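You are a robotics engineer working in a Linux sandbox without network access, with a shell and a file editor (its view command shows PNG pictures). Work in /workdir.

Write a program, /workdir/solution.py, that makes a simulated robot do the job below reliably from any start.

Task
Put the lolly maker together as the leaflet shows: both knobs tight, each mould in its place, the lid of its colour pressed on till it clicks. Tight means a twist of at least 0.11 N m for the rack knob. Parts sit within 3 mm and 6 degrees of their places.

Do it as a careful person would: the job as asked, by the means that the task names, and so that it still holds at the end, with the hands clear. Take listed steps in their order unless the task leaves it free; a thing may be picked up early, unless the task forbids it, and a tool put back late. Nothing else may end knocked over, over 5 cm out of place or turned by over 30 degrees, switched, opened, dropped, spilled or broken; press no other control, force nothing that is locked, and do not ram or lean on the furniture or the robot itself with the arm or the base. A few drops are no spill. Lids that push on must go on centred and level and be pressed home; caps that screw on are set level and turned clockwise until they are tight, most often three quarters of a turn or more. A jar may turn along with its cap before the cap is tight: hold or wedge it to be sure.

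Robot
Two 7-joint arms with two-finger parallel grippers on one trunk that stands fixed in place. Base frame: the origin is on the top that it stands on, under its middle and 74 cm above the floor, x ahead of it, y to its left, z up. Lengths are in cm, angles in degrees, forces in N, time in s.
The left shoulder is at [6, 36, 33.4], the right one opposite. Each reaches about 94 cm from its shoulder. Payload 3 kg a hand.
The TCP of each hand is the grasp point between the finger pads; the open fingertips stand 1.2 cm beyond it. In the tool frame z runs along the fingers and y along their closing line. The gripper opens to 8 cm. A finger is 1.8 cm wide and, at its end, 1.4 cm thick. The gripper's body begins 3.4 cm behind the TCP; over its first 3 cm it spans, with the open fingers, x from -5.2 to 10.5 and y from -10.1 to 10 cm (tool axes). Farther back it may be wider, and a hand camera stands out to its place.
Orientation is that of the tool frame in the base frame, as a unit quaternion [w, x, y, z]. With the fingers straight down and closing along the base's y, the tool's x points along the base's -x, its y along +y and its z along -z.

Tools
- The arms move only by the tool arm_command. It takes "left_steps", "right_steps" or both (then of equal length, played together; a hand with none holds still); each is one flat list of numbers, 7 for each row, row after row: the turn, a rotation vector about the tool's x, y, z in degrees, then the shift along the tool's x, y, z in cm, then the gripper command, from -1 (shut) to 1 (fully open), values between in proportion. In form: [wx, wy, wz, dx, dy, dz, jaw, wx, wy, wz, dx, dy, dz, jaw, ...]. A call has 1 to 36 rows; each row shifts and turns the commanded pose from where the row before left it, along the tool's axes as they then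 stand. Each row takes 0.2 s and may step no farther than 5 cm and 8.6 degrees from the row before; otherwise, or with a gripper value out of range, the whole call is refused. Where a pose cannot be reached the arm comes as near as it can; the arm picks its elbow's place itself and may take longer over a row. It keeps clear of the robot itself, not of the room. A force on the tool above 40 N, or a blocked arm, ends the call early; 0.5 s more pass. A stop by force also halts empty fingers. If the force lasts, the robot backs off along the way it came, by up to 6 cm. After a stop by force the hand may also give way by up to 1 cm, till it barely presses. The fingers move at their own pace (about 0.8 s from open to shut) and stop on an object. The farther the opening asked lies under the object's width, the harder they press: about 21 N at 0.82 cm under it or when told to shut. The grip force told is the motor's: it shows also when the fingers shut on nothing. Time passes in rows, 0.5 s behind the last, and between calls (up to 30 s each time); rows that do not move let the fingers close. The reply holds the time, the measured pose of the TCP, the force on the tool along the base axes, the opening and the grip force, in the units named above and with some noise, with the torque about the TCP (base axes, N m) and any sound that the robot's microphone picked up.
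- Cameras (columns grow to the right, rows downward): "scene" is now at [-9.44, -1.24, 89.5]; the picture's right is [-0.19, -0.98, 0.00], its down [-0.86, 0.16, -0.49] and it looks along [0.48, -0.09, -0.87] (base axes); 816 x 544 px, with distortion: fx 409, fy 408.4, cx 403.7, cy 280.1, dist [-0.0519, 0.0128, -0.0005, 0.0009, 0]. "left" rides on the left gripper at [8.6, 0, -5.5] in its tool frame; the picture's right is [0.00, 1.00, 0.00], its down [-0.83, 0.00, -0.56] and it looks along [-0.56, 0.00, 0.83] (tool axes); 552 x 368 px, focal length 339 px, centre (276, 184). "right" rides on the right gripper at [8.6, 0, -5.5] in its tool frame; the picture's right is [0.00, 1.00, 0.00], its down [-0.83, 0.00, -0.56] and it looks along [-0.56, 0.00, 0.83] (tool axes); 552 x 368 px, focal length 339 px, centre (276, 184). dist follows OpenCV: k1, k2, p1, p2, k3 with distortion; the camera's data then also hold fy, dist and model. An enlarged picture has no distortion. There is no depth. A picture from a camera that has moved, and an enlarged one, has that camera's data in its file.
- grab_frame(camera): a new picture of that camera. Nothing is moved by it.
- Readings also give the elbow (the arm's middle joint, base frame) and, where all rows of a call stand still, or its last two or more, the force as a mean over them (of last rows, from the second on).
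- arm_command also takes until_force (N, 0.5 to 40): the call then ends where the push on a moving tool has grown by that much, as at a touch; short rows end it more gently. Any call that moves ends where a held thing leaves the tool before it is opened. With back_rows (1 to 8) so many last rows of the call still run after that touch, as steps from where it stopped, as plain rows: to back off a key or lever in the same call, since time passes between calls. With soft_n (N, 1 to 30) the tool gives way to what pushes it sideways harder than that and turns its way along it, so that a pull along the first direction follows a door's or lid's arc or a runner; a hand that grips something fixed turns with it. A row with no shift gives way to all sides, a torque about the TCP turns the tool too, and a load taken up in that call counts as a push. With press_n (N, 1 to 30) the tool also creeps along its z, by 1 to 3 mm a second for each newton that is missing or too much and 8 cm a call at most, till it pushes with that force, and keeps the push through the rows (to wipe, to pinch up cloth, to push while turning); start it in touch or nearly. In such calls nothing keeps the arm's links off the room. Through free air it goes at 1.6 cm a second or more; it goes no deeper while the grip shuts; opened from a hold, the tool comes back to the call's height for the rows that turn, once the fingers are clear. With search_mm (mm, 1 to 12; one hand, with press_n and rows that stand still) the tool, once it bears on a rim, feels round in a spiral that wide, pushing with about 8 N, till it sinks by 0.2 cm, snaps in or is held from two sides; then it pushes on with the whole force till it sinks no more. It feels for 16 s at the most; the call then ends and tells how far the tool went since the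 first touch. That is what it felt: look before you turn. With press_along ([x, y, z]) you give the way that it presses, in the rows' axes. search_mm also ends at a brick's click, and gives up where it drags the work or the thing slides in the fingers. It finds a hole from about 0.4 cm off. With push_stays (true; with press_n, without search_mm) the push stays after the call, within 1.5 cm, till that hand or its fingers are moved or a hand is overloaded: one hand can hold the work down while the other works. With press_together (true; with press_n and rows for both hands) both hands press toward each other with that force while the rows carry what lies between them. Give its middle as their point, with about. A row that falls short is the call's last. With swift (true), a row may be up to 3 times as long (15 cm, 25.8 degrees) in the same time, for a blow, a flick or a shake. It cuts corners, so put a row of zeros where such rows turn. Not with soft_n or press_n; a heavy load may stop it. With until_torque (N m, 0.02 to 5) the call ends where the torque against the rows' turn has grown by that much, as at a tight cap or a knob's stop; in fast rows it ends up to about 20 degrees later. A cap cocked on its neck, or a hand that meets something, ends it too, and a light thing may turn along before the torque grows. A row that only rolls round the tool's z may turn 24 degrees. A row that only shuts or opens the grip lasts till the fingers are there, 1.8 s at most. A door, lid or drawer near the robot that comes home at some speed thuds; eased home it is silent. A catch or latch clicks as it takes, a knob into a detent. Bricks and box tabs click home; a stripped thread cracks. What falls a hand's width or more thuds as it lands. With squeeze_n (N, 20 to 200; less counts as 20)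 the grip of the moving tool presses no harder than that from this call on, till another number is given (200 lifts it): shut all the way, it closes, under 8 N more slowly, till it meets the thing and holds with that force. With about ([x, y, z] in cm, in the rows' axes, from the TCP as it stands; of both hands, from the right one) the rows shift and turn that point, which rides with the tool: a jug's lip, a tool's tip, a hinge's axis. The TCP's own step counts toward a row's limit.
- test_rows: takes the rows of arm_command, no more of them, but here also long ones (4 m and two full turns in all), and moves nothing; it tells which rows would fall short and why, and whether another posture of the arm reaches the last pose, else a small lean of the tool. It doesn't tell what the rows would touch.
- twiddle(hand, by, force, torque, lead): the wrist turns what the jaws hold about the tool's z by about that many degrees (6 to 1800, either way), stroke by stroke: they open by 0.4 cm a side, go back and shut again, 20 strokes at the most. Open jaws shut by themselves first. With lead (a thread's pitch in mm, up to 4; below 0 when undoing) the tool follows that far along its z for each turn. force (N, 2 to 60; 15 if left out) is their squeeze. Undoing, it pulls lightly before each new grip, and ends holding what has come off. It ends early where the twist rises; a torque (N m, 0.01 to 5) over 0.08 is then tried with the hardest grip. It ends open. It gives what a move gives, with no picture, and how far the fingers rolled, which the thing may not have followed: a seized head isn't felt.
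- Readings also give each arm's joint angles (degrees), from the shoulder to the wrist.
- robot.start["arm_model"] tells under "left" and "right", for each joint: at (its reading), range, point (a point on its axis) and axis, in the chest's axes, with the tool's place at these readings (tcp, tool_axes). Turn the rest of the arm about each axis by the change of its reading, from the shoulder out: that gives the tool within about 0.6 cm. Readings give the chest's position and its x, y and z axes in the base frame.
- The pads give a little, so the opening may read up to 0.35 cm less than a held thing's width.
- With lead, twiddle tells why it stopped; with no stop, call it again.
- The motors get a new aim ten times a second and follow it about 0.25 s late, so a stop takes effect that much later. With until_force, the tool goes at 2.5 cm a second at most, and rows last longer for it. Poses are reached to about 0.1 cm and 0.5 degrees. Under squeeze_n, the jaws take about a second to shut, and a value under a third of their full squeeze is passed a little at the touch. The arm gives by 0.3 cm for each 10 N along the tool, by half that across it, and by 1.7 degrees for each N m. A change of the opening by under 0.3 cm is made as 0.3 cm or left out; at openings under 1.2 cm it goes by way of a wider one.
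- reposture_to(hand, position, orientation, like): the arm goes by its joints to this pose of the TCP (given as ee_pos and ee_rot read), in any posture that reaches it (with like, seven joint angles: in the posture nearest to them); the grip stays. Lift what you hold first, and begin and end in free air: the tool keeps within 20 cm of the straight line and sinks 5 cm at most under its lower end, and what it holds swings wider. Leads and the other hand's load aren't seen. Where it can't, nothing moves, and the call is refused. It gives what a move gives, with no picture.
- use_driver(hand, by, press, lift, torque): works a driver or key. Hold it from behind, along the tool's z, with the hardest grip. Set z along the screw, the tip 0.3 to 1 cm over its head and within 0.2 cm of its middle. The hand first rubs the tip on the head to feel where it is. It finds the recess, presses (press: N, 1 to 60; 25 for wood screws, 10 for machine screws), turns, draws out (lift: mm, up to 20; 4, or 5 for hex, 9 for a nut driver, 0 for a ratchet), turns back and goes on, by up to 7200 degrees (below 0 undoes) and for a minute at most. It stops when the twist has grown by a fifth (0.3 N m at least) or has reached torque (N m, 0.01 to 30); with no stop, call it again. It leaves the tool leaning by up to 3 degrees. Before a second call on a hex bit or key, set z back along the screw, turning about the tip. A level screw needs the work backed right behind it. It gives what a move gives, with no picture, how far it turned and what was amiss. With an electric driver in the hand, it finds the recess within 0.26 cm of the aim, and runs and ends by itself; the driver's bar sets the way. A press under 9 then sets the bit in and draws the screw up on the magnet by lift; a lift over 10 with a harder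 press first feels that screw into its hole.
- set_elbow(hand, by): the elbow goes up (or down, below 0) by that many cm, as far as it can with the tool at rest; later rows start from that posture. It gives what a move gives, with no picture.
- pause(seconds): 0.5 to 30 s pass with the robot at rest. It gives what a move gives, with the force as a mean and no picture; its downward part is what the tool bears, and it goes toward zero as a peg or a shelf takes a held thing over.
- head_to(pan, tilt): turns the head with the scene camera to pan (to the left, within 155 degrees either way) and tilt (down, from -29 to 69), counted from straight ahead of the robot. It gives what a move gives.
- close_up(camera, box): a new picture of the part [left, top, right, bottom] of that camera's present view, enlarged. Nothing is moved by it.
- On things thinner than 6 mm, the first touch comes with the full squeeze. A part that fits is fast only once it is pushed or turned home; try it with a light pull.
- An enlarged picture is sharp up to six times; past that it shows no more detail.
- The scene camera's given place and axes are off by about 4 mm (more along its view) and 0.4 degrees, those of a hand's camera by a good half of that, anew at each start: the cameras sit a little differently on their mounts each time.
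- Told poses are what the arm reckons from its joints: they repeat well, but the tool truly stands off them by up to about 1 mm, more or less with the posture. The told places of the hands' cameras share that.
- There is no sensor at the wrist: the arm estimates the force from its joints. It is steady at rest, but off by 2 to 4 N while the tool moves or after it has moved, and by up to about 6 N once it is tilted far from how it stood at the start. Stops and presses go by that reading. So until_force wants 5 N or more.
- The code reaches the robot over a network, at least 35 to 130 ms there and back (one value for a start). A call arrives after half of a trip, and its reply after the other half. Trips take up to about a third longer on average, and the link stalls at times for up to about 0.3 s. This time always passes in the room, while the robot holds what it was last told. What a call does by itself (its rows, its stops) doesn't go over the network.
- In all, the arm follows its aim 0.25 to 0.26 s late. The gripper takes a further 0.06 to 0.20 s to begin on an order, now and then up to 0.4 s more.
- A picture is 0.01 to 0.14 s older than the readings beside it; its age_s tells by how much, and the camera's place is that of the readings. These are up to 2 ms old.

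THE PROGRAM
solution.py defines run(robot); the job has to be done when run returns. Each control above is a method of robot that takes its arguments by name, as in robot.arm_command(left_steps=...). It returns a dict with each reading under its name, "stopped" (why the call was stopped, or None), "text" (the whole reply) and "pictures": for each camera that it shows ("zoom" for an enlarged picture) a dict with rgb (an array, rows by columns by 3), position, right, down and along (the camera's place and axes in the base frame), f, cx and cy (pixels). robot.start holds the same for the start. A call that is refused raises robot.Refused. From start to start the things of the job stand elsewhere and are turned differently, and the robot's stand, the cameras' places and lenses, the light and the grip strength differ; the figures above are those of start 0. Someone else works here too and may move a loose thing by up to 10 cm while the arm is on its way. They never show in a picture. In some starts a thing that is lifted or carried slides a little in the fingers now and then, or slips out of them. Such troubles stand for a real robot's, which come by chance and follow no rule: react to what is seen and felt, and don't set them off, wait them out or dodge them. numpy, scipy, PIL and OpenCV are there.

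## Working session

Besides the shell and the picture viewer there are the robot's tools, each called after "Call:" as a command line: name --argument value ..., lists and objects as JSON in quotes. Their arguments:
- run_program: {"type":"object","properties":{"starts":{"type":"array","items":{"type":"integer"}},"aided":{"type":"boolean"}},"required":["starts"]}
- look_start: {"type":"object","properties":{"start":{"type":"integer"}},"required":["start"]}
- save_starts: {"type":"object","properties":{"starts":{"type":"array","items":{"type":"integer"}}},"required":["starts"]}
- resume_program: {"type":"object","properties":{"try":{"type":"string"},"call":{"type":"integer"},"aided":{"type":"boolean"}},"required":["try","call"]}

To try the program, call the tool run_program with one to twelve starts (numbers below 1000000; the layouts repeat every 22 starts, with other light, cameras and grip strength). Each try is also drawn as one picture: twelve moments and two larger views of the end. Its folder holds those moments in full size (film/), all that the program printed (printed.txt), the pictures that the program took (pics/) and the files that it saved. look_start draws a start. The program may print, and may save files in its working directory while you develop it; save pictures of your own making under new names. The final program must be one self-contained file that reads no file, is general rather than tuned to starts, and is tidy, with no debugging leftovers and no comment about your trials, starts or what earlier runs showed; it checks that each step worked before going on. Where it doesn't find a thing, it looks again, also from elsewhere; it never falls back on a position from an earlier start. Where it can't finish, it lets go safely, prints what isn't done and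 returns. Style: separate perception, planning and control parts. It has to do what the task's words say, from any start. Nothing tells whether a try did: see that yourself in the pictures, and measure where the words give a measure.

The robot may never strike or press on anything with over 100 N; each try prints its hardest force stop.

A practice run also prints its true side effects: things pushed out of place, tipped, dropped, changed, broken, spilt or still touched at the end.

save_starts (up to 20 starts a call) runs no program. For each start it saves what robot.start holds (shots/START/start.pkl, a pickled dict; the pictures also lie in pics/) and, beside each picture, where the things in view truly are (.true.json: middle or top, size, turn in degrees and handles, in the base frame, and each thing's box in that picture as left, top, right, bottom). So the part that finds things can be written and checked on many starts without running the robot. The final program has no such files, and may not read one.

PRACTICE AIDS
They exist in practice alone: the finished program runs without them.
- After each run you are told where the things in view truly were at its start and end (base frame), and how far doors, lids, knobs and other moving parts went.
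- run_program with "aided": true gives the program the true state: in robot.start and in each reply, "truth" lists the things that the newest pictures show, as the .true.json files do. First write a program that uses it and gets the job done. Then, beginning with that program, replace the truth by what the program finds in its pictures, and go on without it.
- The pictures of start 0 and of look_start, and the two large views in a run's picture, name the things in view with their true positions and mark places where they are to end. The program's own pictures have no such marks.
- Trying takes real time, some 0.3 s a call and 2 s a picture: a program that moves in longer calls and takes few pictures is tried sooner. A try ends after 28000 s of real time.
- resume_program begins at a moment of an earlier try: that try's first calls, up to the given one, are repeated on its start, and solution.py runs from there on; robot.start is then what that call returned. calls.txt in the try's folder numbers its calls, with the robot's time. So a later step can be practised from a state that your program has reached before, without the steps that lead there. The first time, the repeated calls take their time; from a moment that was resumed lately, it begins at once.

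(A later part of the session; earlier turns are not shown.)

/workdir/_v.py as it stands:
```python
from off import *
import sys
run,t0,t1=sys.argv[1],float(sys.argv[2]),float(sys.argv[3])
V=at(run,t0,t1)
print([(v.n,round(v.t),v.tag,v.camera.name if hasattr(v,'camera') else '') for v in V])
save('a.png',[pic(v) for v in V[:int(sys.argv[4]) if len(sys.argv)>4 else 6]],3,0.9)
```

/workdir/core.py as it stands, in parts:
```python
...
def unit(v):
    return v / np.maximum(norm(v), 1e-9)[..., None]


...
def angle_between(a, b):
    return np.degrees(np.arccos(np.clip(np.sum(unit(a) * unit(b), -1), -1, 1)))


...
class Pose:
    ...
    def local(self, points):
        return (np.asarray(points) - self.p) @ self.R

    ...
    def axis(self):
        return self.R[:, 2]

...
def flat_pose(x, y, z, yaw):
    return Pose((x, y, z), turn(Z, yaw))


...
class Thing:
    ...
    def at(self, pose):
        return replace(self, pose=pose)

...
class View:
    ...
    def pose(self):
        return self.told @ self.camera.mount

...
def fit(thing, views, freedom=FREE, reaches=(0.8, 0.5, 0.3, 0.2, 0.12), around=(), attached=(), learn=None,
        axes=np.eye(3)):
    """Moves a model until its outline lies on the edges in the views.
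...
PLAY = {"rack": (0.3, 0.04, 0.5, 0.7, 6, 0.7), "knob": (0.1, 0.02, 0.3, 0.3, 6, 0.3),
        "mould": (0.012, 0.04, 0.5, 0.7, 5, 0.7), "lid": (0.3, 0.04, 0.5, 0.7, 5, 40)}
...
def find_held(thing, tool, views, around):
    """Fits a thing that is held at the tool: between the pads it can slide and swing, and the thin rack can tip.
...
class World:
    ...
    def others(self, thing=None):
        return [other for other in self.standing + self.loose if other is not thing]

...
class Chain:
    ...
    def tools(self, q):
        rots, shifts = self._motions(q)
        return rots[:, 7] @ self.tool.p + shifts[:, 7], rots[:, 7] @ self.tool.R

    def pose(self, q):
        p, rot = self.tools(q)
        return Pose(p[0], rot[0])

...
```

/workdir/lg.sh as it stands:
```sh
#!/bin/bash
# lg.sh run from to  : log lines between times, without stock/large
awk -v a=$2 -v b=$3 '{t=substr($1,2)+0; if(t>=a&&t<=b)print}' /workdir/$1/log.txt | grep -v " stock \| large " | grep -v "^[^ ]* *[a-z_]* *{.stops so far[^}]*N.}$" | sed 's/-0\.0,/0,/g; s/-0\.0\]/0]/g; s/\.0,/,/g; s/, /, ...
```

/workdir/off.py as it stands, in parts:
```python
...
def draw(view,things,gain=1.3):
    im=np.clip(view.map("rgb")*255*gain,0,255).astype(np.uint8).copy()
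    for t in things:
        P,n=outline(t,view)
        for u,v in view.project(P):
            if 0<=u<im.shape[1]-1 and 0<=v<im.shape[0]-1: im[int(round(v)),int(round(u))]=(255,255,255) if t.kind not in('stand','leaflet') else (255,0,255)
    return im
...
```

```bash
cd /workdir; grep -B12 -A3 "SIM collision" mk/16/log.txt | cut -c1-190 | tail -22
```

```text
[903] pick green lid [82.8, 10.0, 2.3] tilt 115.0 left pass 85 0.5 2.9 cost 9.98 [19.72, 55.49, -2.63, 68.98, 34.74, 35.57, -61.32]
[909]   confirm green lid [82.8, 10.0, 2.3] shift 0.26 sup 0.49 0.27 share 0.0
[909]      joint [82.8, 10.01, 2.3] tilt 115.13 sup 0.68
[913]   advance left short [-0.0, -0.0, 0.0] force [0.0, 0.0, 0.0]
[914]   closed left gap 1.05 for 0.5 force [0.0, 0.0, 0.0]
[917]   held [0.0, -0.0, -0.02] [88.56, 0.24, -7.95] sup 0.97 0.76 gap 1.05
[917] STEP the green lid at the front left
[924]   held [-0.0, -0.0, -0.0] [0.09, 0.0, -0.01] sup 0.97 0.76 gap 1.05
[924] pass [52.89, -3.47, 15.02] [7.53, 29.58, 26.28, 113.24, 39.3, 46.54, 61.47] [51.01, -6.73, 18.83] [20.83, -9.16, 10.48, 148.96, 93.42, 21.1, 82.16] 4.07
[931]   held [0.0, 0.0, 0.0] [-0.23, -0.06, 0.02] sup 0.98 0.67 gap 1.05
[934]   advance right short [0.0, -0.0, 0.0] force [0.0, 0.0, 0.0]
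[935]   closed right gap 1.46 for 1.45 force [0.0, 0.0, 0.0]
[936] SIM collision hand other hand -0.16 [53.53, -2.35, 16.55]
[940] STEP the green lid at the front left
[940] place right [42.73, 1.52, 9.55] tilt 0.0 2.85 cost 1.78 [29.06, 7.69, 16.56, 131.52, -3.32, 41.16, 71.97]
[952]   stand [-0.03, 0.01, -0.01] -0.01 sup 0.89 0.33
```

Call:
run_program --starts '[222,225,232,236,238,239,240]'

```text
start 222: the program ran to its end; ended at 1455 s after 1107 calls; force stops 1, the hardest at 40 N; side effects: none; picture: runs/049_start222/film.png
truly, at the start (base frame, cm): lolly stand middle [45.2, 3.9, 3.0], turned 34.0 degrees; mould rack middle [22.3, -17.3, 2.2], turned 45.0 degrees; red lolly mould middle [28.1, -24.9, 4.1], turned 45.0 degrees; yellow lolly mould middle [59.6, -8.8, 3.3], turned -144.0 degrees; green lolly mould middle [43.4, -28.9, 3.3], turned 129.0 degrees; green lolly mould middle [37.5, -15.6, 4.1], turned -124.0 degrees; red lolly mould middle [24.9, -44.5, 3.3], turned 114.0 degrees; yellow lolly mould middle [49.5, -11.2, 3.3], turned -157.0 degrees; rack knob middle [70.3, 14.8, 1.6], turned 39.0 degrees; rack knob middle [86.8, 16.9, 0.8], turned -155.0 degrees; red lolly lid middle [71.4, 22.6, 5.5], turned 45.0 degrees; yellow lolly lid middle [56.8, 32.6, 2.3], turned 136.0 degrees; green lolly lid middle [71.4, 33.2, 5.5], turned 45.0 degrees; green lolly lid middle [66.0, 38.2, 2.2], turned -122.0 degrees; red lolly lid middle [66.1, 27.9, 5.5], turned 45.0 degrees; yellow lolly lid middle [76.7, 27.9, 5.5], turned 45.0 degrees
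truly, at the end (base frame, cm): lolly stand middle [45.0, 4.0, 3.0], turned 32.0 degrees; mould rack middle [45.0, 4.1, 4.4], turned 32.0 degrees; red lolly mould middle [38.7, 3.7, 4.1], turned 49.0 degrees; yellow lolly mould middle [43.6, 6.6, 4.1], turned -115.0 degrees; green lolly mould middle [48.3, 9.5, 4.1], turned -119.0 degrees; green lolly mould middle [41.9, -1.3, 4.1], turned -153.0 degrees; red lolly mould middle [46.6, 1.7, 4.1], turned 69.0 degrees; yellow lolly mould middle [51.3, 4.6, 4.1], turned -150.0 degrees; rack knob middle [35.9, -1.7, 5.5], turned 159.0 degrees; rack knob middle [54.2, 9.8, 5.5], turned -79.0 degrees; red lolly lid middle [38.7, 3.7, 6.7], turned -99.0 degrees; yellow lolly lid middle [51.3, 4.6, 6.7], turned 1.0 degrees; green lolly lid middle [48.3, 9.5, 6.7], turned 11.0 degrees; green lolly lid middle [41.9, -1.3, 6.7], turned -18.0 degrees; red lolly lid middle [46.6, 1.7, 6.7], turned -23.0 degrees; yellow lolly lid middle [43.6, 6.6, 6.7], turned 2.0 degrees
Trouble with the left knob: the knob is not down and tight.
Trouble with the right knob: the left hand is stopped on its way in.
The lolly maker is put together.

start 225: the program ran to its end; ended at 1369 s after 1078 calls; force stops 0; side effects: none; picture: runs/049_start225/film.png
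truly, at the start (base frame, cm): lolly stand middle [44.1, 1.1, 3.0], turned 45.0 degrees; mould rack middle [22.3, -17.3, 2.2], turned 45.0 degrees; red lolly mould middle [28.1, -24.9, 4.1], turned 45.0 degrees; yellow lolly mould middle [58.9, -8.7, 3.3], turned 178.0 degrees; green lolly mould middle [23.4, -41.1, 3.3], turned -85.0 degrees; green lolly mould middle [46.8, -16.5, 3.3], turned 168.0 degrees; red lolly mould middle [25.0, -32.6, 4.1], turned -69.0 degrees; yellow lolly mould middle [22.8, -2.4, 3.3], turned 111.0 degrees; rack knob middle [79.9, 11.5, 1.1], turned 107.0 degrees; rack knob middle [73.3, 6.3, 1.6], turned 68.0 degrees; red lolly lid middle [71.4, 22.6, 5.5], turned 45.0 degrees; yellow lolly lid middle [67.9, -3.8, 2.3], turned -78.0 degrees; green lolly lid middle [71.4, 33.2, 5.5], turned 45.0 degrees; green lolly lid middle [66.1, 49.1, 2.3], turned -127.0 degrees; red lolly lid middle [66.1, 27.9, 5.5], turned 45.0 degrees; yellow lolly lid middle [76.7, 27.9, 5.5], turned 45.0 degrees
truly, at the end (base frame, cm): lolly stand middle [44.2, 1.3, 3.0], turned 45.0 degrees; mould rack middle [44.1, 1.3, 4.4], turned 45.0 degrees; red lolly mould middle [38.2, -0.5, 4.1], turned -7.0 degrees; yellow lolly mould middle [42.1, 3.4, 4.1], turned -146.0 degrees; green lolly mould middle [42.2, -4.7, 4.1], turned -122.0 degrees; green lolly mould middle [46.2, 7.4, 4.1], turned -173.0 degrees; red lolly mould middle [46.2, -0.7, 4.1], turned 49.0 degrees; yellow lolly mould middle [50.2, 3.3, 4.1], turned -126.0 degrees; rack knob middle [51.8, 8.9, 5.5], turned -95.0 degrees; rack knob middle [36.5, -6.3, 5.5], turned -69.0 degrees; red lolly lid middle [46.2, -0.7, 6.7], turned -13.0 degrees; yellow lolly lid middle [50.2, 3.3,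 6.7], turned -125.0 degrees; green lolly lid middle [46.2, 7.4, 6.7], turned 7.0 degrees; green lolly lid middle [42.2, -4.7, 6.7], turned -4.0 degrees; red lolly lid middle [38.2, -0.5, 6.7], turned -94.0 degrees; yellow lolly lid middle [42.1, 3.4, 6.7], turned 12.0 degrees
Trouble with the right knob: the stand is not where it was.
Trouble with the yellow mould at the back middle: the right hand has missed the yellow mould.
The lolly maker is put together.

start 232: the program ran to its end; ended at 1364 s after 1054 calls; force stops 0; side effects: none; picture: runs/049_start232/film.png
truly, at the start (base frame, cm): lolly stand middle [48.2, 4.9, 3.0], turned 45.0 degrees; mould rack middle [18.8, -16.2, 2.2], turned 47.0 degrees; red lolly mould middle [28.4, -21.3, 4.1], turned 121.0 degrees; yellow lolly mould middle [52.4, -8.7, 3.3], turned 28.0 degrees; green lolly mould middle [24.1, -38.8, 4.1], turned -34.0 degrees; green lolly mould middle [35.5, -25.0, 4.1], turned 144.0 degrees; red lolly mould middle [22.7, -29.7, 4.1], turned -113.0 degrees; yellow lolly mould middle [50.1, -16.2, 3.3], turned -108.0 degrees; rack knob middle [85.6, 24.7, 1.6], turned 29.0 degrees; rack knob middle [73.5, 10.3, 1.6], turned 163.0 degrees; red lolly lid middle [71.9, 22.0, 5.5], turned 41.0 degrees; yellow lolly lid middle [87.1, 18.4, 3.1], turned 92.0 degrees; green lolly lid middle [72.6, 32.6, 5.5], turned 41.0 degrees; green lolly lid middle [66.1, -5.1, 2.3], turned 20.0 degrees; red lolly lid middle [67.0, 27.6, 5.5], turned 41.0 degrees; yellow lolly lid middle [77.6, 27.0, 5.5], turned 41.0 degrees
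truly, at the end (base frame, cm): lolly stand middle [47.9, 4.6, 3.0], turned 43.0 degrees; mould rack middle [47.9, 4.5, 4.4], turned 43.0 degrees; red lolly mould middle [41.9, 2.8, 4.1], turned 138.0 degrees; yellow lolly mould middle [46.0, 6.6, 4.1], turned 56.0 degrees; green lolly mould middle [45.9, -1.4, 4.1], turned -90.0 degrees; green lolly mould middle [50.1, 10.4, 4.1], turned 126.0 degrees; red lolly mould middle [49.9, 2.4, 4.1], turned -145.0 degrees; yellow lolly mould middle [54.1, 6.3, 4.1], turned 13.0 degrees; rack knob middle [55.8, 11.9, 5.5], turned -146.0 degrees; rack knob middle [40.0, -2.8, 5.5], turned -177.0 degrees; red lolly lid middle [49.9, 2.4, 6.7], turned 2.0 degrees; yellow lolly lid middle [54.1, 6.3, 6.7], turned -139.0 degrees; green lolly lid middle [50.1, 10.4, 6.7], turned 4.0 degrees; green lolly lid middle [45.9, -1.4, 6.7], turned 142.0 degrees; red lolly lid middle [41.9, 2.8, 6.7], turned -60.0 degrees; yellow lolly lid middle [46.0, 6.6, 6.7], turned 1.0 degrees
Trouble with the green mould at the front left: the green mould slipped out of the left hand.
The lolly maker is put together.

start 236: the program ran to its end; ended at 1397 s after 1085 calls; force stops 0; side effects: none; picture: runs/049_start236/film.png
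truly, at the start (base frame, cm): lolly stand middle [44.0, 7.7, 3.0], turned 51.0 degrees; mould rack middle [20.3, -15.4, 2.2], turned 35.0 degrees; red lolly mould middle [24.8, -23.9, 4.1], turned 35.0 degrees; yellow lolly mould middle [60.7, -4.9, 3.3], turned -135.0 degrees; green lolly mould middle [39.9, -31.1, 3.3], turned 133.0 degrees; green lolly mould middle [51.2, -7.2, 3.3], turned -82.0 degrees; red lolly mould middle [19.9, -33.5, 4.1], turned 105.0 degrees; yellow lolly mould middle [49.8, -17.0, 3.3], turned -115.0 degrees; rack knob middle [84.8, 15.3, 0.8], turned -172.0 degrees; rack knob middle [54.1, 28.1, 0.8], turned 111.0 degrees; red lolly lid middle [71.4, 22.6, 5.5], turned 45.0 degrees; yellow lolly lid middle [61.6, 37.1, 2.3], turned 143.0 degrees; green lolly lid middle [71.4, 33.2, 5.5], turned 45.0 degrees; green lolly lid middle [82.8, 10.0, 2.3], turned -11.0 degrees; red lolly lid middle [66.1, 27.9, 5.5], turned 45.0 degrees; yellow lolly lid middle [76.7, 27.9, 5.5], turned 45.0 degrees
truly, at the end (base frame, cm): lolly stand middle [44.4, 7.7, 3.0], turned 48.0 degrees; mould rack middle [44.5, 7.6, 4.4], turned -132.0 degrees; red lolly mould middle [38.6, 5.4, 4.1], turned 57.0 degrees; yellow lolly mould middle [42.3, 9.5, 4.1], turned -108.0 degrees; green lolly mould middle [42.9, 1.6, 4.1], turned 48.0 degrees; green lolly mould middle [46.1, 13.7, 4.1], turned -65.0 degrees; red lolly mould middle [46.7, 5.7, 4.1], turned 73.0 degrees; yellow lolly mould middle [50.5, 9.9, 4.1], turned -70.0 degrees; rack knob middle [51.7, 15.7, 5.5], turned -33.0 degrees; rack knob middle [37.2, -0.4, 5.5], turned -113.0 degrees; red lolly lid middle [46.7, 5.7, 6.7], turned -6.0 degrees; yellow lolly lid middle [50.5, 9.9,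 6.7], turned -133.0 degrees; green lolly lid middle [46.1, 13.7, 6.7], turned 11.0 degrees; green lolly lid middle [42.9, 1.6, 6.7], turned -103.0 degrees; red lolly lid middle [38.6, 5.4, 6.7], turned -72.0 degrees; yellow lolly lid middle [42.3, 9.5, 6.7], turned 10.0 degrees
The lolly maker is put together.

start 238: the program ran to its end; ended at 1603 s after 1211 calls; force stops 0; side effects: none; picture: runs/049_start238/film.png
truly, at the start (base frame, cm): lolly stand middle [41.6, 6.1, 3.0], turned 44.0 degrees; mould rack middle [20.2, -15.0, 2.2], turned 47.0 degrees; red lolly mould middle [26.3, -22.4, 4.1], turned 47.0 degrees; yellow lolly mould middle [37.4, -20.0, 4.1], turned -176.0 degrees; green lolly mould middle [30.6, -39.1, 1.5], turned 49.0 degrees; green lolly mould middle [33.6, -24.1, 4.1], turned 47.0 degrees; red lolly mould middle [48.8, -20.6, 3.3], turned 34.0 degrees; yellow lolly mould middle [47.9, -10.9, 3.3], turned 154.0 degrees; rack knob middle [87.5, 17.2, 0.8], turned -108.0 degrees; rack knob middle [82.1, 13.7, 1.1], turned -109.0 degrees; red lolly lid middle [72.5, 16.6, 3.1], turned 66.0 degrees; yellow lolly lid middle [51.4, 27.0, 1.8], turned 126.0 degrees; green lolly lid middle [71.4, 33.2, 5.5], turned 45.0 degrees; green lolly lid middle [57.1, 31.2, 1.8], turned 163.0 degrees; red lolly lid middle [66.1, 27.9, 5.5], turned 45.0 degrees; yellow lolly lid middle [76.7, 27.9, 5.5], turned 45.0 degrees
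truly, at the end (base frame, cm): lolly stand middle [41.1, 6.4, 3.0], turned 43.0 degrees; mould rack middle [41.1, 6.4, 4.4], turned 43.0 degrees; red lolly mould middle [43.1, 4.3, 4.1], turned 29.0 degrees; yellow lolly mould middle [47.2, 8.1, 4.1], turned -72.0 degrees; green lolly mould middle [39.1, 0.5, 4.1], turned -71.0 degrees; green lolly mould middle [43.3, 12.3, 4.1], turned 61.0 degrees; red lolly mould middle [35.1, 4.7, 4.1], turned 111.0 degrees; yellow lolly mould middle [39.2, 8.5, 4.1], turned -116.0 degrees; rack knob middle [33.2, -0.9, 5.5], turned -29.0 degrees; rack knob middle [49.0, 13.8, 5.5], turned -82.0 degrees; red lolly lid middle [43.1, 4.3, 6.7], turned -66.0 degrees; yellow lolly lid middle [47.2, 8.1, 6.7], turned -140.0 degrees; green lolly lid middle [43.3, 12.3, 6.7], turned 27.0 degrees; green lolly lid middle [39.1, 0.5, 6.7], turned -136.0 degrees; red lolly lid middle [35.1, 4.7, 6.7], turned -64.0 degrees; yellow lolly lid middle [39.2, 8.5, 6.8], turned -22.0 degrees
Trouble with the red mould at the front middle: the left hand has missed the red mould.
Trouble with the red lid at the front middle: the red lid slipped out of the left hand.
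Trouble with the yellow lid at the front right: the yellow lid slipped out of the right hand.
The lolly maker is put together.

start 239: the program ran to its end; ended at 1321 s after 1049 calls; force stops 0; side effects: none; picture: runs/049_start239/film.png
truly, at the start (base frame, cm): lolly stand middle [49.2, 3.2, 3.0], turned 42.0 degrees; mould rack middle [22.3, -17.3, 2.2], turned 45.0 degrees; red lolly mould middle [28.1, -24.9, 4.1], turned 45.0 degrees; yellow lolly mould middle [18.7, -7.8, 3.3], turned 14.0 degrees; green lolly mould middle [50.5, -21.3, 3.3], turned -124.0 degrees; green lolly mould middle [41.0, -28.1, 3.3], turned -63.0 degrees; red lolly mould middle [26.3, -35.4, 4.1], turned 137.0 degrees; yellow lolly mould middle [49.9, -12.8, 3.3], turned -88.0 degrees; rack knob middle [65.2, 36.5, 0.9], turned -34.0 degrees; rack knob middle [83.0, 23.4, 1.6], turned -174.0 degrees; red lolly lid middle [72.5, 16.9, 3.1], turned -149.0 degrees; yellow lolly lid middle [56.6, 28.1, 2.3], turned -128.0 degrees; green lolly lid middle [71.2, 32.7, 5.5], turned 46.0 degrees; green lolly lid middle [72.5, 7.7, 3.1], turned -160.0 degrees; red lolly lid middle [65.9, 27.3, 5.5], turned 46.0 degrees; yellow lolly lid middle [76.5, 27.5, 5.5], turned 46.0 degrees
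truly, at the end (base frame, cm): lolly stand middle [49.3, 2.9, 3.0], turned 39.0 degrees; mould rack middle [49.3, 2.9, 4.4], turned 39.0 degrees; red lolly mould middle [43.2, 1.5, 4.1], turned 48.0 degrees; yellow lolly mould middle [55.5, 4.1, 4.1], turned 170.0 degrees; green lolly mould middle [51.8, 8.7, 4.1], turned -105.0 degrees; green lolly mould middle [46.9, -2.9, 4.1], turned 24.0 degrees; red lolly mould middle [51.2, 0.6, 4.1], turned 103.0 degrees; yellow lolly mould middle [47.5, 5.0, 4.1], turned -58.0 degrees; rack knob middle [40.9, -3.9, 5.5], turned 117.0 degrees; rack knob middle [57.7, 9.7, 5.5], turned 144.0 degrees; red lolly lid middle [51.2, 0.6, 6.7], turned -139.0 degrees; yellow lolly lid middle [55.5, 4.1, 6.7], turned -141.0 degrees; green lolly lid middle [51.8, 8.7, 6.7], turned 0.0 degrees; green lolly lid middle [46.9, -2.9, 6.7], turned -140.0 degrees; red lolly lid middle [43.2, 1.5, 6.7], turned -38.0 degrees; yellow lolly lid middle [47.5, 5.0, 6.7], turned -3.0 degrees
The lolly maker is put together.

start 240: the program ran to its end; ended at 1814 s after 1223 calls; force stops 0; side effects: none; picture: runs/049_start240/film.png
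truly, at the start (base frame, cm): lolly stand middle [42.4, 6.4, 3.0], turned 61.0 degrees; mould rack middle [19.4, -14.7, 2.2], turned 52.0 degrees; red lolly mould middle [26.1, -21.6, 4.1], turned 52.0 degrees; yellow lolly mould middle [58.3, -6.2, 3.3], turned 53.0 degrees; green lolly mould middle [33.0, -27.6, 4.1], turned -122.0 degrees; green lolly mould middle [39.2, -14.9, 4.1], turned -137.0 degrees; red lolly mould middle [51.4, -20.9, 3.3], turned -52.0 degrees; yellow lolly mould middle [30.6, -15.9, 4.1], turned 52.0 degrees; rack knob middle [82.0, 12.9, 0.8], turned 109.0 degrees; rack knob middle [90.4, 18.5, 0.8], turned -105.0 degrees; red lolly lid middle [71.4, 22.6, 5.5], turned 45.0 degrees; yellow lolly lid middle [63.3, 18.0, 5.4], turned -139.0 degrees; green lolly lid middle [71.4, 33.2, 5.5], turned 45.0 degrees; green lolly lid middle [83.5, 32.7, 2.2], turned -68.0 degrees; red lolly lid middle [66.1, 27.9, 5.5], turned 45.0 degrees; yellow lolly lid middle [76.7, 27.9, 5.5], turned 45.0 degrees
truly, at the end (base frame, cm): lolly stand middle [41.3, 5.0, 3.0], turned 59.0 degrees; mould rack middle [41.3, 5.0, 4.4], turned 59.0 degrees; red lolly mould middle [43.9, 3.6, 4.1], turned 43.0 degrees; yellow lolly mould middle [38.9, 6.4, 4.1], turned 168.0 degrees; green lolly mould middle [41.0, -1.3, 4.1], turned 176.0 degrees; green lolly mould middle [41.7, 11.3, 4.1], turned -136.0 degrees; red lolly mould middle [36.0, 1.6, 4.1], turned 67.0 degrees; yellow lolly mould middle [46.6, 8.4, 4.1], turned 149.0 degrees; rack knob middle [35.8, -4.3, 5.5], turned -158.0 degrees; rack knob middle [46.8, 14.3, 5.5], turned -38.0 degrees; red lolly lid middle [43.9, 3.6, 6.7], turned 1.0 degrees; yellow lolly lid middle [38.9, 6.4, 6.7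], turned -177.0 degrees; green lolly lid middle [41.7, 11.3, 6.7], turned 54.0 degrees; green lolly lid middle [41.0, -1.3, 6.7], turned -9.0 degrees; red lolly lid middle [36.0, 1.6, 6.7], turned -27.0 degrees; yellow lolly lid middle [46.6, 8.4, 6.7], turned -9.0 degrees
Trouble with the right knob: no knob for it is to be got at.
Trouble with the right knob: the yellow lid slipped out of the left hand.
Trouble with the right knob: no knob for it is to be got at.
Trouble with the right knob: no knob for it is to be got at.
Trouble with the right knob: the stand is not where it was.
Trouble with the red mould at the front middle: the left hand has missed the red mould.
Trouble with the yellow lid at the front right: the yellow lid slipped out of the left hand.
The lolly maker is put together.
```

```bash
cd /workdir; tt(){ grep "TROUBLE" runs/049_start$1/log.txt | sed -n "$2p" | sed 's/\[\([0-9]*\)\].*/\1/'; }; t=$(tt 222 1); echo "== 222 $t"; ./lg.sh runs/049_start222 $((t-28)) $((t+1)) 150 | tail -16; t=$(tt 222 2);  echo "== 222 $t"; ./lg.sh runs/049_start222 $((t-22)) $((t+35)) 150 | grep -v rolled | head -24;  t=$(tt 225 1); echo "== 225 $t"; ./lg.sh runs/049_start225 $((t-45)) $((t+32)) 150 | grep -v rolled | tail -22
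```

```text
== 222 493
[472] rolled 2.43 [-0.01,0.01,0.0] [1.4,-3.1,-1.2] [0.5,-0.1,-0.6] -0.06 [21,19,24,144,-23,20,46.0]
[472] rolled 2.43 [-0.01,0.02,0.0] [2.8,-1.1,0.6] [0.4,-0.1,-0.6] -0.05 [23,19,22,144,-21,20,62.0]
[473] rolled 2.43 [-0.01,0.04,-0.01] [1.9,-1.6,0.7] [0.5,-0.1,-0.6] -0.14 [27,18,19,144,-18,19,78.0]
[478] closed right gap 2.43 for 2.64 force [1.2,-1.1,-0.3]
[479] rolled 2.43 [-0.01,-0.01,-0.04] [2.1,-1.6,-0.7] [0.5,-0.1,-0.7] 0.01 [-13,32,53,141,-55,31,-104.0]
[480] rolled 2.43 [0,-0.03,-0.04] [-0.9,-5.5,7.6] [0.5,0,-0.8] 0.06 [-10,30,51,141,-52,29,-88.0]
[480] rolled 2.43 [-0.02,0.03,-0.05] [1.9,0.3,0.8] [0.5,0,-0.7] -0.09 [-7,28,48,142,-48,28,-72.0]
[481] rolled 2.43 [-0.02,0.04,-0.05] [1,-2.2,1.8] [0.4,-0.1,-0.7] -0.11 [-3,26,45,142,-45,26,-56.0]
[482] rolled 2.43 [-0.02,0.03,-0.05] [1.6,-1.8,0.0] [0.5,-0.1,-0.6] 0.01 [-1,25,43,142,-43,25,-39.0]
[483] rolled 2.43 [-0.01,0.02,-0.06] [1.7,-3,0.7] [0.5,-0.1,-0.6] 0.07 [2,24,40,143,-40,24,-23.0]
[484] rolled 2.43 [0,0,-0.06] [-0.4,-1.7,0.4] [0.4,-0.1,-0.6] 0.06 [6,22,36,143,-36,23,-8.0]
[484] rolled 2.43 [-0.02,0.04,-0.06] [1,-0.2,0.1] [0.9,-0.7,-0.5] 0.25 [10,21,33,143,-33,22,7.0]
[486] STOP row 1 (left hand): the force on the tool passed its limit at 40 N (the readings are from after the stop) 
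[489] stand [-0.12,0.16,0.0] 0.1 sup 0.85 0.55
[489] seated knob [0,-0.01,0.07] tilt 0.12 sup 0.86 0.64
[493] TROUBLE the knob is not down and tight 
== 222 576
[557] STEP the right knob
[557] pick knob [86.82,16.96,0.75] tilt 0.0 left place -16 2.64 4.84 cost 5.27 [16.48,60.36,-7.44,57.28,17.11,48.95,-33.47]
[570] confirm knob [86.82,16.96,0.75] shift 0.04 sup 1.0 1.0 share 0.81
[570] joint [86.8,16.97,0.76] tilt 0.0 sup 0.98
[575] STOP row 11 (left hand): force 
[575] advance left short [-0.01,0.01,-0.99] force [-1.2,-1.7,-0.2]
[576] STOP row 4 (left hand): force 
[576] advance left short [-0.05,0.03,-0.85] force [0.3,-0.1,0.6]
[576] TROUBLE the left hand is stopped on its way in 
[606] stand [0.02,-0.03,0.0] -0.34 sup 0.98 0.85
[606] mounted 2 loose 13
[606] STEP the right knob
[606] pick knob [90.5,17.93,0.75] tilt 0.0 left place 36 2.64 4.84 cost 8.01 [15.94,62.64,-3.86,58.48,-31.8,32.69,-121.48]
== 225 496
[453] closed right gap 2.46 for 2.64 force [0.2,-1.9,-1.6]
[459] stand [-0.03,0,0.01] 0.0 sup 0.84 0.56
[459] seated knob [-0.02,-0.02,0.19] tilt 0.07 sup 0.8 0.67
[463] STEP the right knob
[463] pick knob [80,11.64,1.08] tilt 33.77 left place -36 2.64 4.84 cost 5.69 [24.72,57.02,-11.08,60.09,11.75,61.91,-34.3]
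[473] confirm knob [80,11.64,1.08] shift 0.03 sup 0.91 1.0 share 0.81
[473] joint [79.98,11.66,1.12] tilt 34.64 sup 0.95
[478] advance left short [-0.02,0,-0.04] force [-0.8,2.5,1.4]
[480] closed left gap 2.46 for 2.64 force [-0.8,1.8,-0.2]
[483] held [0.01,0,0.01] [0.02,0.71,-0.01] sup 0.97 0.44 gap 2.46
[483] STEP the right knob
[483] place left [51.76,8.8,6.56] tilt 36.71 4.04 cost 1.19 [15.88,26.18,6.96,110.89,24.5,71.2,-146.33]
[491] stand [0.04,0.12,-0.02] -0.45 sup 0.85 0.66
[491] held [0.01,0,0.01] [0.03,0.99,-0.02] sup 1.0 0.44 gap 2.46
[496] advance left short [-0.05,0.02,0.04] force [0.6,1.3,1.1]
[496] stand [0.25,0.08,0] 0.1 sup 0.36 0.6
[496] TROUBLE the stand is not where it was 
[521] stand [-0.06,-0.1,0] 0.14 sup 0.94 0.59
[521] mounted 2 loose 12
[521] STEP the right knob
[521] place left [51.8,8.78,6.57] tilt 37.69 4.04 cost 1.29 [1.76,30.8,23.82,106.61,11.72,74.96,-146.03]
```

```bash
cd /workdir; t=$(grep "TROUBLE" runs/049_start238/log.txt | sed -n 3p | sed 's/\[\([0-9]*\)\].*/\1/'); ./lg.sh runs/049_start238 $((t-40)) 1700 150 | grep -v "rolled\|advance\|joint" | cut -c1-140 | tail -48
```

```text
[1454] confirm yellow lid [51.63,27.28,1.42] shift 0.25 sup 0.99 1.0 share 0.67
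[1460] closed left gap 0.32 for 0.5 force [-0.9,1.1,-0.3]
[1463] held [-0.09,-0.01,-0.1] [1.52,0.24,-0.18] sup 1.0 0.69 gap 0.32
[1463] STEP the yellow lid at the front right
[1468] held [-0.02,-0.01,-0.04] [0.04,0.09,-0.07] sup 1.0 0.61 gap 0.32
[1468] pass [51.97,6.33,16.1] [18.1,13.3,9.6,132.9,70.4,35.1,56.9] [52.04,3.01,18.91] [-58.62,39.18,87.89,137.68,4.68,21.19,-29.15] 3.13
[1473] held [-0.01,-0.02,0.05] [93.22,-0.14,-8.68] sup 0.99 0.57 gap 0.32
[1478] closed right gap 1.47 for 1.45 force [0.2,-4.2,2.0]
[1485] STEP the yellow lid at the front right
[1485] place right [47.27,8.19,9.55] tilt 0.0 2.85 cost 1.63 [-5.3,32.79,57.03,112.63,-34.44,53.45,-118.75]
[1491] reposture_to STOP stopped (right hand): the held thing left the tool {'heard': 'thud'}
[1491] posture differs [-35.42,35.62,74.54,124.34,-14.07,40.02,-75.76] [-48.4,36.2,81.9,130.5,-1.8,33.1,-42.5]
[1491] TROUBLE the yellow lid slipped out of the right hand 
[1522] stand [-0.08,-0.07,-0.01] 0.02 sup 0.86 0.32
[1522] mounted 14 loose 1
[1522] STEP the yellow lid at the front right
[1522] pick yellow lid [46.04,-16.26,2.36] tilt 114.2 right pass -115 0.5 2.9 cost 7.62 [-1.74,1.59,25.88,151.64,-0.45,26.29,-37.57]
[1528] confirm yellow lid [46.04,-16.26,2.36] shift 0.02 sup 0.8 1.0 share 0.85
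[1534] closed right gap 1.01 for 0.5 force [-0.6,-1.4,0.2]
[1537] held [0,0,0.0] [0,0,0.0] sup 0.0 0.06 gap 1.01
[1537] STEP the yellow lid at the front right
[1544] held [0,0,0.0] [0,0,0.0] sup 0.0 0.06 gap 1.01
[1544] pass [52.01,2.54,16.2] [-31.8,47,64.4,130.7,-20.4,10.4,-52.5] [52.02,7.73,17.57] [-6.81,16.53,14.35,135.69,86.74,70.18,-0.41] 2.79
[1549] held [-0.09,-0.01,0.08] [-82.06,0.15,37.78] sup 1.0 0.4 gap 1.01
[1555] closed left gap 1.47 for 1.45 force [-0.9,2.4,-0.1]
[1561] STEP the yellow lid at the front right
[1561] place left [47.19,8.12,9.55] tilt 0.0 2.85 cost 1.53 [-21.4,6.02,55.28,136.91,-7.71,39.91,-47.3]
[1572] stand [0.07,-0.04,0] 0.1 sup 0.8 0.36
[1572] held [0.13,0.01,0.0] [-0.28,0.19,-85.8] sup 0.99 0.51 gap 1.47
[1578] stand [0.05,0.01,-0.01] 0.13 sup 0.69 0.22
[1578] held [0,0.01,0] [0.04,-0.04,-0.54] sup 1.0 0.09 gap 1.47
[1582] STOP row 12 (left hand): force 
[1582] sunk [-0.02,-0.06,0.16] force [-0.3,1.3,-0.3]
[1584] {'heard': 'snap'}
[1584] press 12 [47.32,7.98,9.58] [-3.6,4.2,12.5]
[1588] stand [-0.05,-0.03,0] -0.16 sup 0.74 0.36
[1588] seated yellow lid [0,0,-0.12] tilt 0.41 sup 0.98 0.46
[1603] stand [-0.02,0.04,-0.02] -0.08 sup 0.84 0.28
[1603] mounted 15 loose 0
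[1603] AUDIT []
```

```bash
cd /workdir; t=$(grep -m1 "STEP the yellow lid at the back" runs/049_start238/log.txt | sed 's/\[\([0-9]*\)\].*/\1/'); ./lg.sh runs/049_start238 $t $((t+45)) 130 | grep -v "advance\|joint" | head -16; echo; ./lg.sh runs/049_start240 440 900 170 | grep  "pick\|TROUBLE\|set down\|place\|sunk\|seated\|closed left"
```

```text
[1122] stand [0,0,0.01] 0.01 sup 0.77 0.25
[1122] seated red lid [0,-0.01,-0.04] tilt 0.44 sup 1.0 0.47
[1122] STEP the yellow lid at the back middle
[1122] pick yellow lid [76.74,27.93,5.42] tilt 0.0 left place 0 1.45 3.65 cost 4.35 [-20.46,47.77,34.94,85.44,-30.56,56.52,-111.51
[1131] confirm yellow lid [76.74,27.93,5.42] shift 0.04 sup 1.0 0.85 share 0.93
[1137] closed left gap 1.36 for 1.45 force [1,2.1,1.4]
[1139] held [-0.32,0.01,0.5] [-0.02,0.68,15.91] sup 0.99 0.52 gap 1.36
[1139] STEP the yellow lid at the back middle
[1139] place left [40.28,8.2,10.05] tilt 0.68 2.85 cost 1.52 [-67.88,18.68,105.19,145.8,-26.66,43.15,-139.24]
[1146] stand [-0.07,-0.03,-0.01] -0.03 sup 0.82 0.36
[1146] held [-0.23,0,0.29] [-0.13,0.68,-0.75] sup 0.92 0.57 gap 1.36
[1152] stand [0.04,-0.04,-0.01] -0.06 sup 0.77 0.35
[1152] held [0.94,0,-0.38] [-17.5,12.54,-98.18] sup 0.71 0.15 gap 1.47
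[1159] STOP row 8 (left hand): force 
[1159] sunk [0.01,0,0.54] force [0.3,2.6,1.3]
[1161] STOP row 5 (left hand): force 

[527] seated knob [-0.01,-0.03,0.1] tilt 0.06 sup 0.73 0.73
[531] TROUBLE no knob for it is to be got at 
[583] pick green lid [83.5,32.7,2.16] tilt 100.69 left pass 100 0.5 2.9 cost 8.74 [13.43,60.47,-23,56.3,21.03,66.55,62.57]
[624] closed left gap 0.41 for 0.5 force [0.5,-0.1,-0.2]
[627] set down left [60.74,44.65,2.54]
[669] pick yellow lid [76.66,27.94,5.47] tilt 0.0 left place 0 1.45 3.65 cost 4.13 [5.08,41.34,1.76,86.94,-1.49,51.75,20.85]
[708] closed left gap 1.49 for 1.45 force [-0.9,-0.5,0.4]
[710] set down left [62.06,3.94,6.88]
[718] TROUBLE the yellow lid slipped out of the left hand 
[737] TROUBLE no knob for it is to be got at 
[782] TROUBLE no knob for it is to be got at 
[832] pick knob [90.34,18.56,0.75] tilt 0.0 left place 36 2.64 4.84 cost 11.56 [28.11,66.22,-31.81,58.77,69.62,40.38,114.9]
[852] closed left gap 2.43 for 2.64 force [-1.7,-1.4,0.2]
[854] place left [47.5,15.65,6.6] tilt 33.99 4.04 cost 1.41 [46.43,16.49,-29.84,128.27,37.12,66.72,26.53]
[874] sunk [-0.01,-0.05,0.58] force [1.4,-0.8,0.2]
[877] seated knob [-0.02,0.02,0.65] tilt 0.3 sup 0.96 0.8
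```

```bash
cd /workdir; ./lg.sh runs/049_start238 1159 1180 130 | head -14; python _v.py runs/049_start238 1138 1175 6
```

```text
[1159] STOP row 8 (left hand): force 
[1159] sunk [0.01,0,0.54] force [0.3,2.6,1.3]
[1161] STOP row 5 (left hand): force 
[1161] sunk [-0.01,-0.08,0.5] force [-0.2,2.4,1.8]
[1166] STOP row 6 (left hand): force 
[1166] sunk [-0.06,-0.01,0.47] force [-0.4,1.3,2.5]
[1168] STOP row 4 (left hand): force 
[1168] sunk [0.09,-0.05,0.43] force [0.6,2.4,1.4]
[1170] press 12 [40.98,7.95,10.3] [2.1,1,12.2]
[1171] press 20 [41.01,7.9,10.28] [2.9,1,17.8]
[1173] press 30 [41.12,7.85,10.26] [2.3,2,29.4]
[1177] stand [-0.35,0.15,0] 0.82 sup 0.63 0.25
[1177] seated yellow lid [0,-0.03,-0.09] tilt 0.1 sup 0.63 0.45
[1177] STEP the yellow lid at the back middle
[(104, 1139, 'held', 'left'), (105, 1146, 'aim', 'left'), (106, 1152, 'aim', 'left')]
```

View /workdir/a.png

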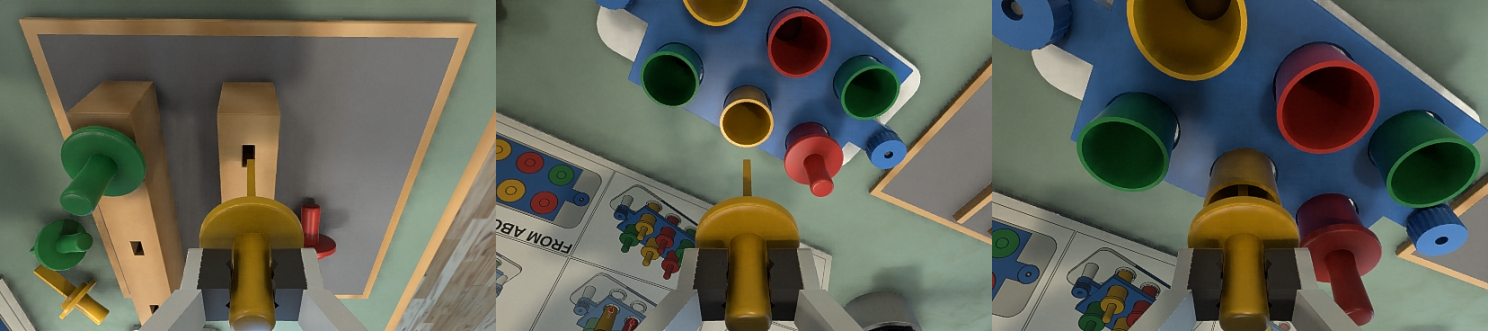

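```bash
cd /workdir; ./lg.sh runs/049_start238 1178 1240 130 | head -24; grep -n "def find_held" -A32 src/12_search.py; grep -n "def shows_mouth" -A22 src/12_search.py
```

```text
[1180] stand [-0.03,0.03,-0.01] 0.02 sup 0.75 0.43
[1188] advance left short [-0.02,0.02,-0.09] force [-1.3,2.3,14.0]
[1189] closed left gap 1.4 for 1.45 force [-1.1,2.3,14.2]
[1191] stand [-0.02,-0.04,-0.02] -0.03 sup 0.74 0.38
[1191] held [0.98,0.02,-0.19] [0.53,15.62,3.15] sup 0.97 0.17 gap 1.4
[1191] mouth? 29 0.97
[1195] advance left short [-0.01,0.06,0.01] force [3.6,1.1,2.3]
[1195] stand [-0.09,0.05,-0.01] 0.23 sup 0.68 0.25
[1195] held [0.06,0.01,-0.16] [0.9,-1.5,2.65] sup 0.97 0.15 gap 1.4
[1203] STOP row 12 (left hand): force 
[1203] sunk [0.02,-0.09,0.04] force [0.6,2.8,2.9]
[1205] press 12 [38.99,8.5,9.47] [-0.5,3.7,12.1]
[1206] press 20 [39.05,8.52,9.39] [-1.3,3.3,17.8]
[1208] press 30 [39.09,8.5,9.34] [-5.6,8.9,28.4]
[1213] {'heard': 'snap'}
[1213] stand [-0.17,0.16,-0.01] 0.61 sup 0.63 0.3
[1213] seated yellow lid [-0.03,-0.04,0.01] tilt 0.53 sup 1.0 0.58
[1213] STEP the green lid at the back right
[1213] pick green lid [71.43,33.25,5.42] tilt 0.0 left place 0 1.45 3.65 cost 4.06 [-28.6,37.99,34.89,102,-27.87,48.87,-154.07]
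[1220] confirm green lid [71.43,33.25,5.42] shift 0.02 sup 1.0 0.84 share 0.84
[1220] joint [71.44,33.24,5.39] tilt 0.0 sup 0.88
[1224] advance left short [0.01,0.07,0] force [0.5,1.2,-0.1]
[1225] closed left gap 1.47 for 1.45 force [0.4,1.1,-0.2]
[1227] held [0.03,0,-0.14] [0.77,-0.31,-134.28] sup 0.97 0.48 gap 1.47
422:def find_held(thing, tool, views, around):
423-    """Fits a thing that is held at the tool: between the pads it can slide and swing, and the thin rack can tip.
424-
425-    The farther a fit lies from the grip, the better it has to be.
426-    """
427-    def best_from(poses, play):
428-        fits, hinge = [], tool.R[:, 1]
429-        for pose, roll in itertools.product(poses, (0, 90) if thing.kind == "lid" else (0,)):
430-            across = unit(np.cross(hinge, pose.axis + 0.01 * tool.axis))
431-            fits.append(fit(thing.at(pose @ flat_pose(0, 0, 0, roll)), views, play, (0.6, 0.4, 0.25, 0.15, 0.1), around,
432-                            axes=np.column_stack([across, hinge, np.cross(across, hinge)])))
433-        return max(fits, key=lambda found: found.sureness)
434-
435-    def slipped(down, swung, tipped=0):
436-        return tool.shifted(-down * Z) @ Pose(R=turn(Y, swung) @ turn(X, tipped)) @ tool.inverse() @ thing.pose
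437-
438-    play = (PLAY if len(views) == 1 else WIDE_PLAY)[thing.kind]
439-    best = best_from([thing.pose], play)
440-    if best.support < 0.75 and best.seen > 0.08:
441-        found = best_from([slipped(*slip) for slip in SMALL_SLIPS], play)
442-        best = found if found.sureness > max(0.65, best.support + 0.2) else best
443-    if best.sureness < 0.65 and thing.kind != "knob":
444-        starts = ([slipped(0.2, swung, tipped) for swung in range(-20, 21, 10) for tipped in range(-20, 21, 10)]
445-                  if thing.kind == "rack" else [thing.pose, *slid_poses(thing, tool, views, around)])
446-        found = best_from(starts, WIDE_PLAY[thing.kind])
447-        best = found if found.sureness > max(0.85, best.sureness + 0.3) and found.seen > 0.2 else best
448-    return best
449-
450-
451-def shows_mouth(mould, lid, view):
452-    """Whether the bright rim and dark inside of a mould show at its place, under a lid that is held over it."""
453-    rim = view.project(mould.pose(circle(1.55, MOULD_HEIGHT, 60)))
454-    inward = unit(rim.mean(0) - rim)
451:def shows_mouth(mould, lid, view):
452-    """Whether the bright rim and dark inside of a mould show at its place, under a lid that is held over it."""
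453-    rim = view.project(mould.pose(circle(1.55, MOULD_HEIGHT, 60)))
454-    inward = unit(rim.mean(0) - rim)
455-    free = sample(unaccounted(view, [lid]), rim[None])[0] > 0
456-    found = find_edges(view, "bright", rim[free], inward[free], 0.25 * view.scale(mould.centre))[1]
457-    log("  mouth?", free.sum(), found.mean())  #DEV
458-    return bool(found.mean() > 0.65)
459-
460-
461-PLAN_PANEL = (5.5, 21.0, 0.0, 9.0)
462-
463-
464-def read_plan(view, leaflet):
465-    """The colour for each seat, from the leaflet's drawing of the finished maker from above; or None."""
466-    left, right, bottom, top = PLAN_PANEL
467-    step = 0.05
468-    panel = np.stack(np.meshgrid(np.arange(left, right, step), np.arange(bottom, top, step), [0.0]), -1)[:, :, 0]
469-    uv = view.project((leaflet.pose @ LEAFLET_FACE)(panel))
470-    discs = []
471-    for colour in COLOURS:
472-        patch = ndimage.binary_fill_holes((view.read(colour, uv) > 0.5) & view.shows(uv))
473-        patch = cv2.morphologyEx(patch.astype(np.uint8), cv2.MORPH_OPEN, np.ones((9, 9), np.uint8))
```

```bash
cd /workdir; cat > t52.py <<'E'
from off import *
import core
P=[]
for run,t in (('runs/049_start238',1152),('runs/043_start235',1189)):
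    v=at(run,t,t,['aim'])[0]; W=v.world; h=next(iter(W.held)); tool=W.tools[h]; th=W.inhand[0]; ar=W.others()
    print(run,'held',W.held[h].pose.p.round(2),W.held[h].pose.axis.round(3))
    hinge=tool.R[:,1]; across=unit(np.cross(hinge,th.pose.axis+0.01*tool.axis))
    for roll in (0,90):
        f=fit(th.at(th.pose@flat_pose(0,0,0,roll)),[v],PLAY['lid'],(0.6,0.4,0.25,0.15,0.1),ar,axes=np.column_stack([across,hinge,np.cross(across,hinge)]))
        print(roll,(tool.local(f.thing.centre)-tool.local(th.centre)).round(2),round(angle_between(f.thing.pose.axis,th.pose.axis),1),f.support,f.seen,f.sureness)
    g=find_held(th,tool,[v],ar); print('found',(tool.local(g.thing.centre)-tool.local(th.centre)).round(2),round(angle_between(g.thing.pose.axis,th.pose.axis),1),g.support,g.seen,g.sureness)
    P+=[draw(v,[th])[128:,156:396],draw(v,[g.thing])[128:,156:396]]
cv2.imwrite('a.png',cv2.resize(np.hstack(P),None,fx=1.6,fy=1.6,interpolation=cv2.INTER_CUBIC)[...,::-1])
E
./build.py d0.py; python t52.py; grep -n "^PLAY\|^WIDE_PLAY\|^SMALL_SLIPS" -A2 src/12_search.py; sed -n '/^class Fit\|^class Found/,/^def best_fit/p' src/10_views.py | head -150
```

```text
runs/049_start238 held [-0.57 -0.    2.95] [-0.02 -0.   -1.  ]
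0 [0.15 0.   0.22] 0.8 0.3 0.15463917525773196 0.3
90 [0.15 0.   0.22] 0.8 0.3 0.15706806282722513 0.3
found [ 0.93  0.   -0.37] 17.6 0.696969696969697 0.14285714285714285 0.6637806637806638
runs/043_start235 held [-0.61  0.03  2.79] [-0.02 -0.   -1.  ]
0 [ 0.17 -0.01 -0.06] 0.4 0.5882352941176471 0.08585858585858586 0.3367003367003367
90 [ 0.17 -0.01 -0.06] 0.4 0.5882352941176471 0.08673469387755102 0.3401360544217687
found [ 0.17 -0.01 -0.06] 0.4 0.5882352941176471 0.08673469387755102 0.3401360544217687
415:PLAY = {"rack": (0.3, 0.04, 0.5, 0.7, 6, 0.7), "knob": (0.1, 0.02, 0.3, 0.3, 6, 0.3),
416-        "mould": (0.012, 0.04, 0.5, 0.7, 5, 0.7), "lid": (0.3, 0.04, 0.5, 0.7, 5, 40)}
417:WIDE_PLAY = {"rack": (0.6, 0.4, 1, 9, 9, 2), "knob": (0.3, 0.05, 0.3, 1, 6, 0.3),
418-             "mould": (0.3, 0.12, 0.5, 2.5, 6, 0.7), "lid": (0.3, 0.12, 0.5, 2.5, 6, 40)}
419:SMALL_SLIPS = ((0.6, 0), (0, 18), (0, -18), (0.4, 40), (0.4, -40))    # cm down, degrees swung
420-
421-
class Fit:
    thing: Thing
    support: float
    seen: float

    @property
    def good(self):
        return self.support > 0.6 and self.seen > 0.2

    @property
    def sureness(self):
        return self.support * min(self.seen / 0.15, 1)


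def best_fit(fits):
```

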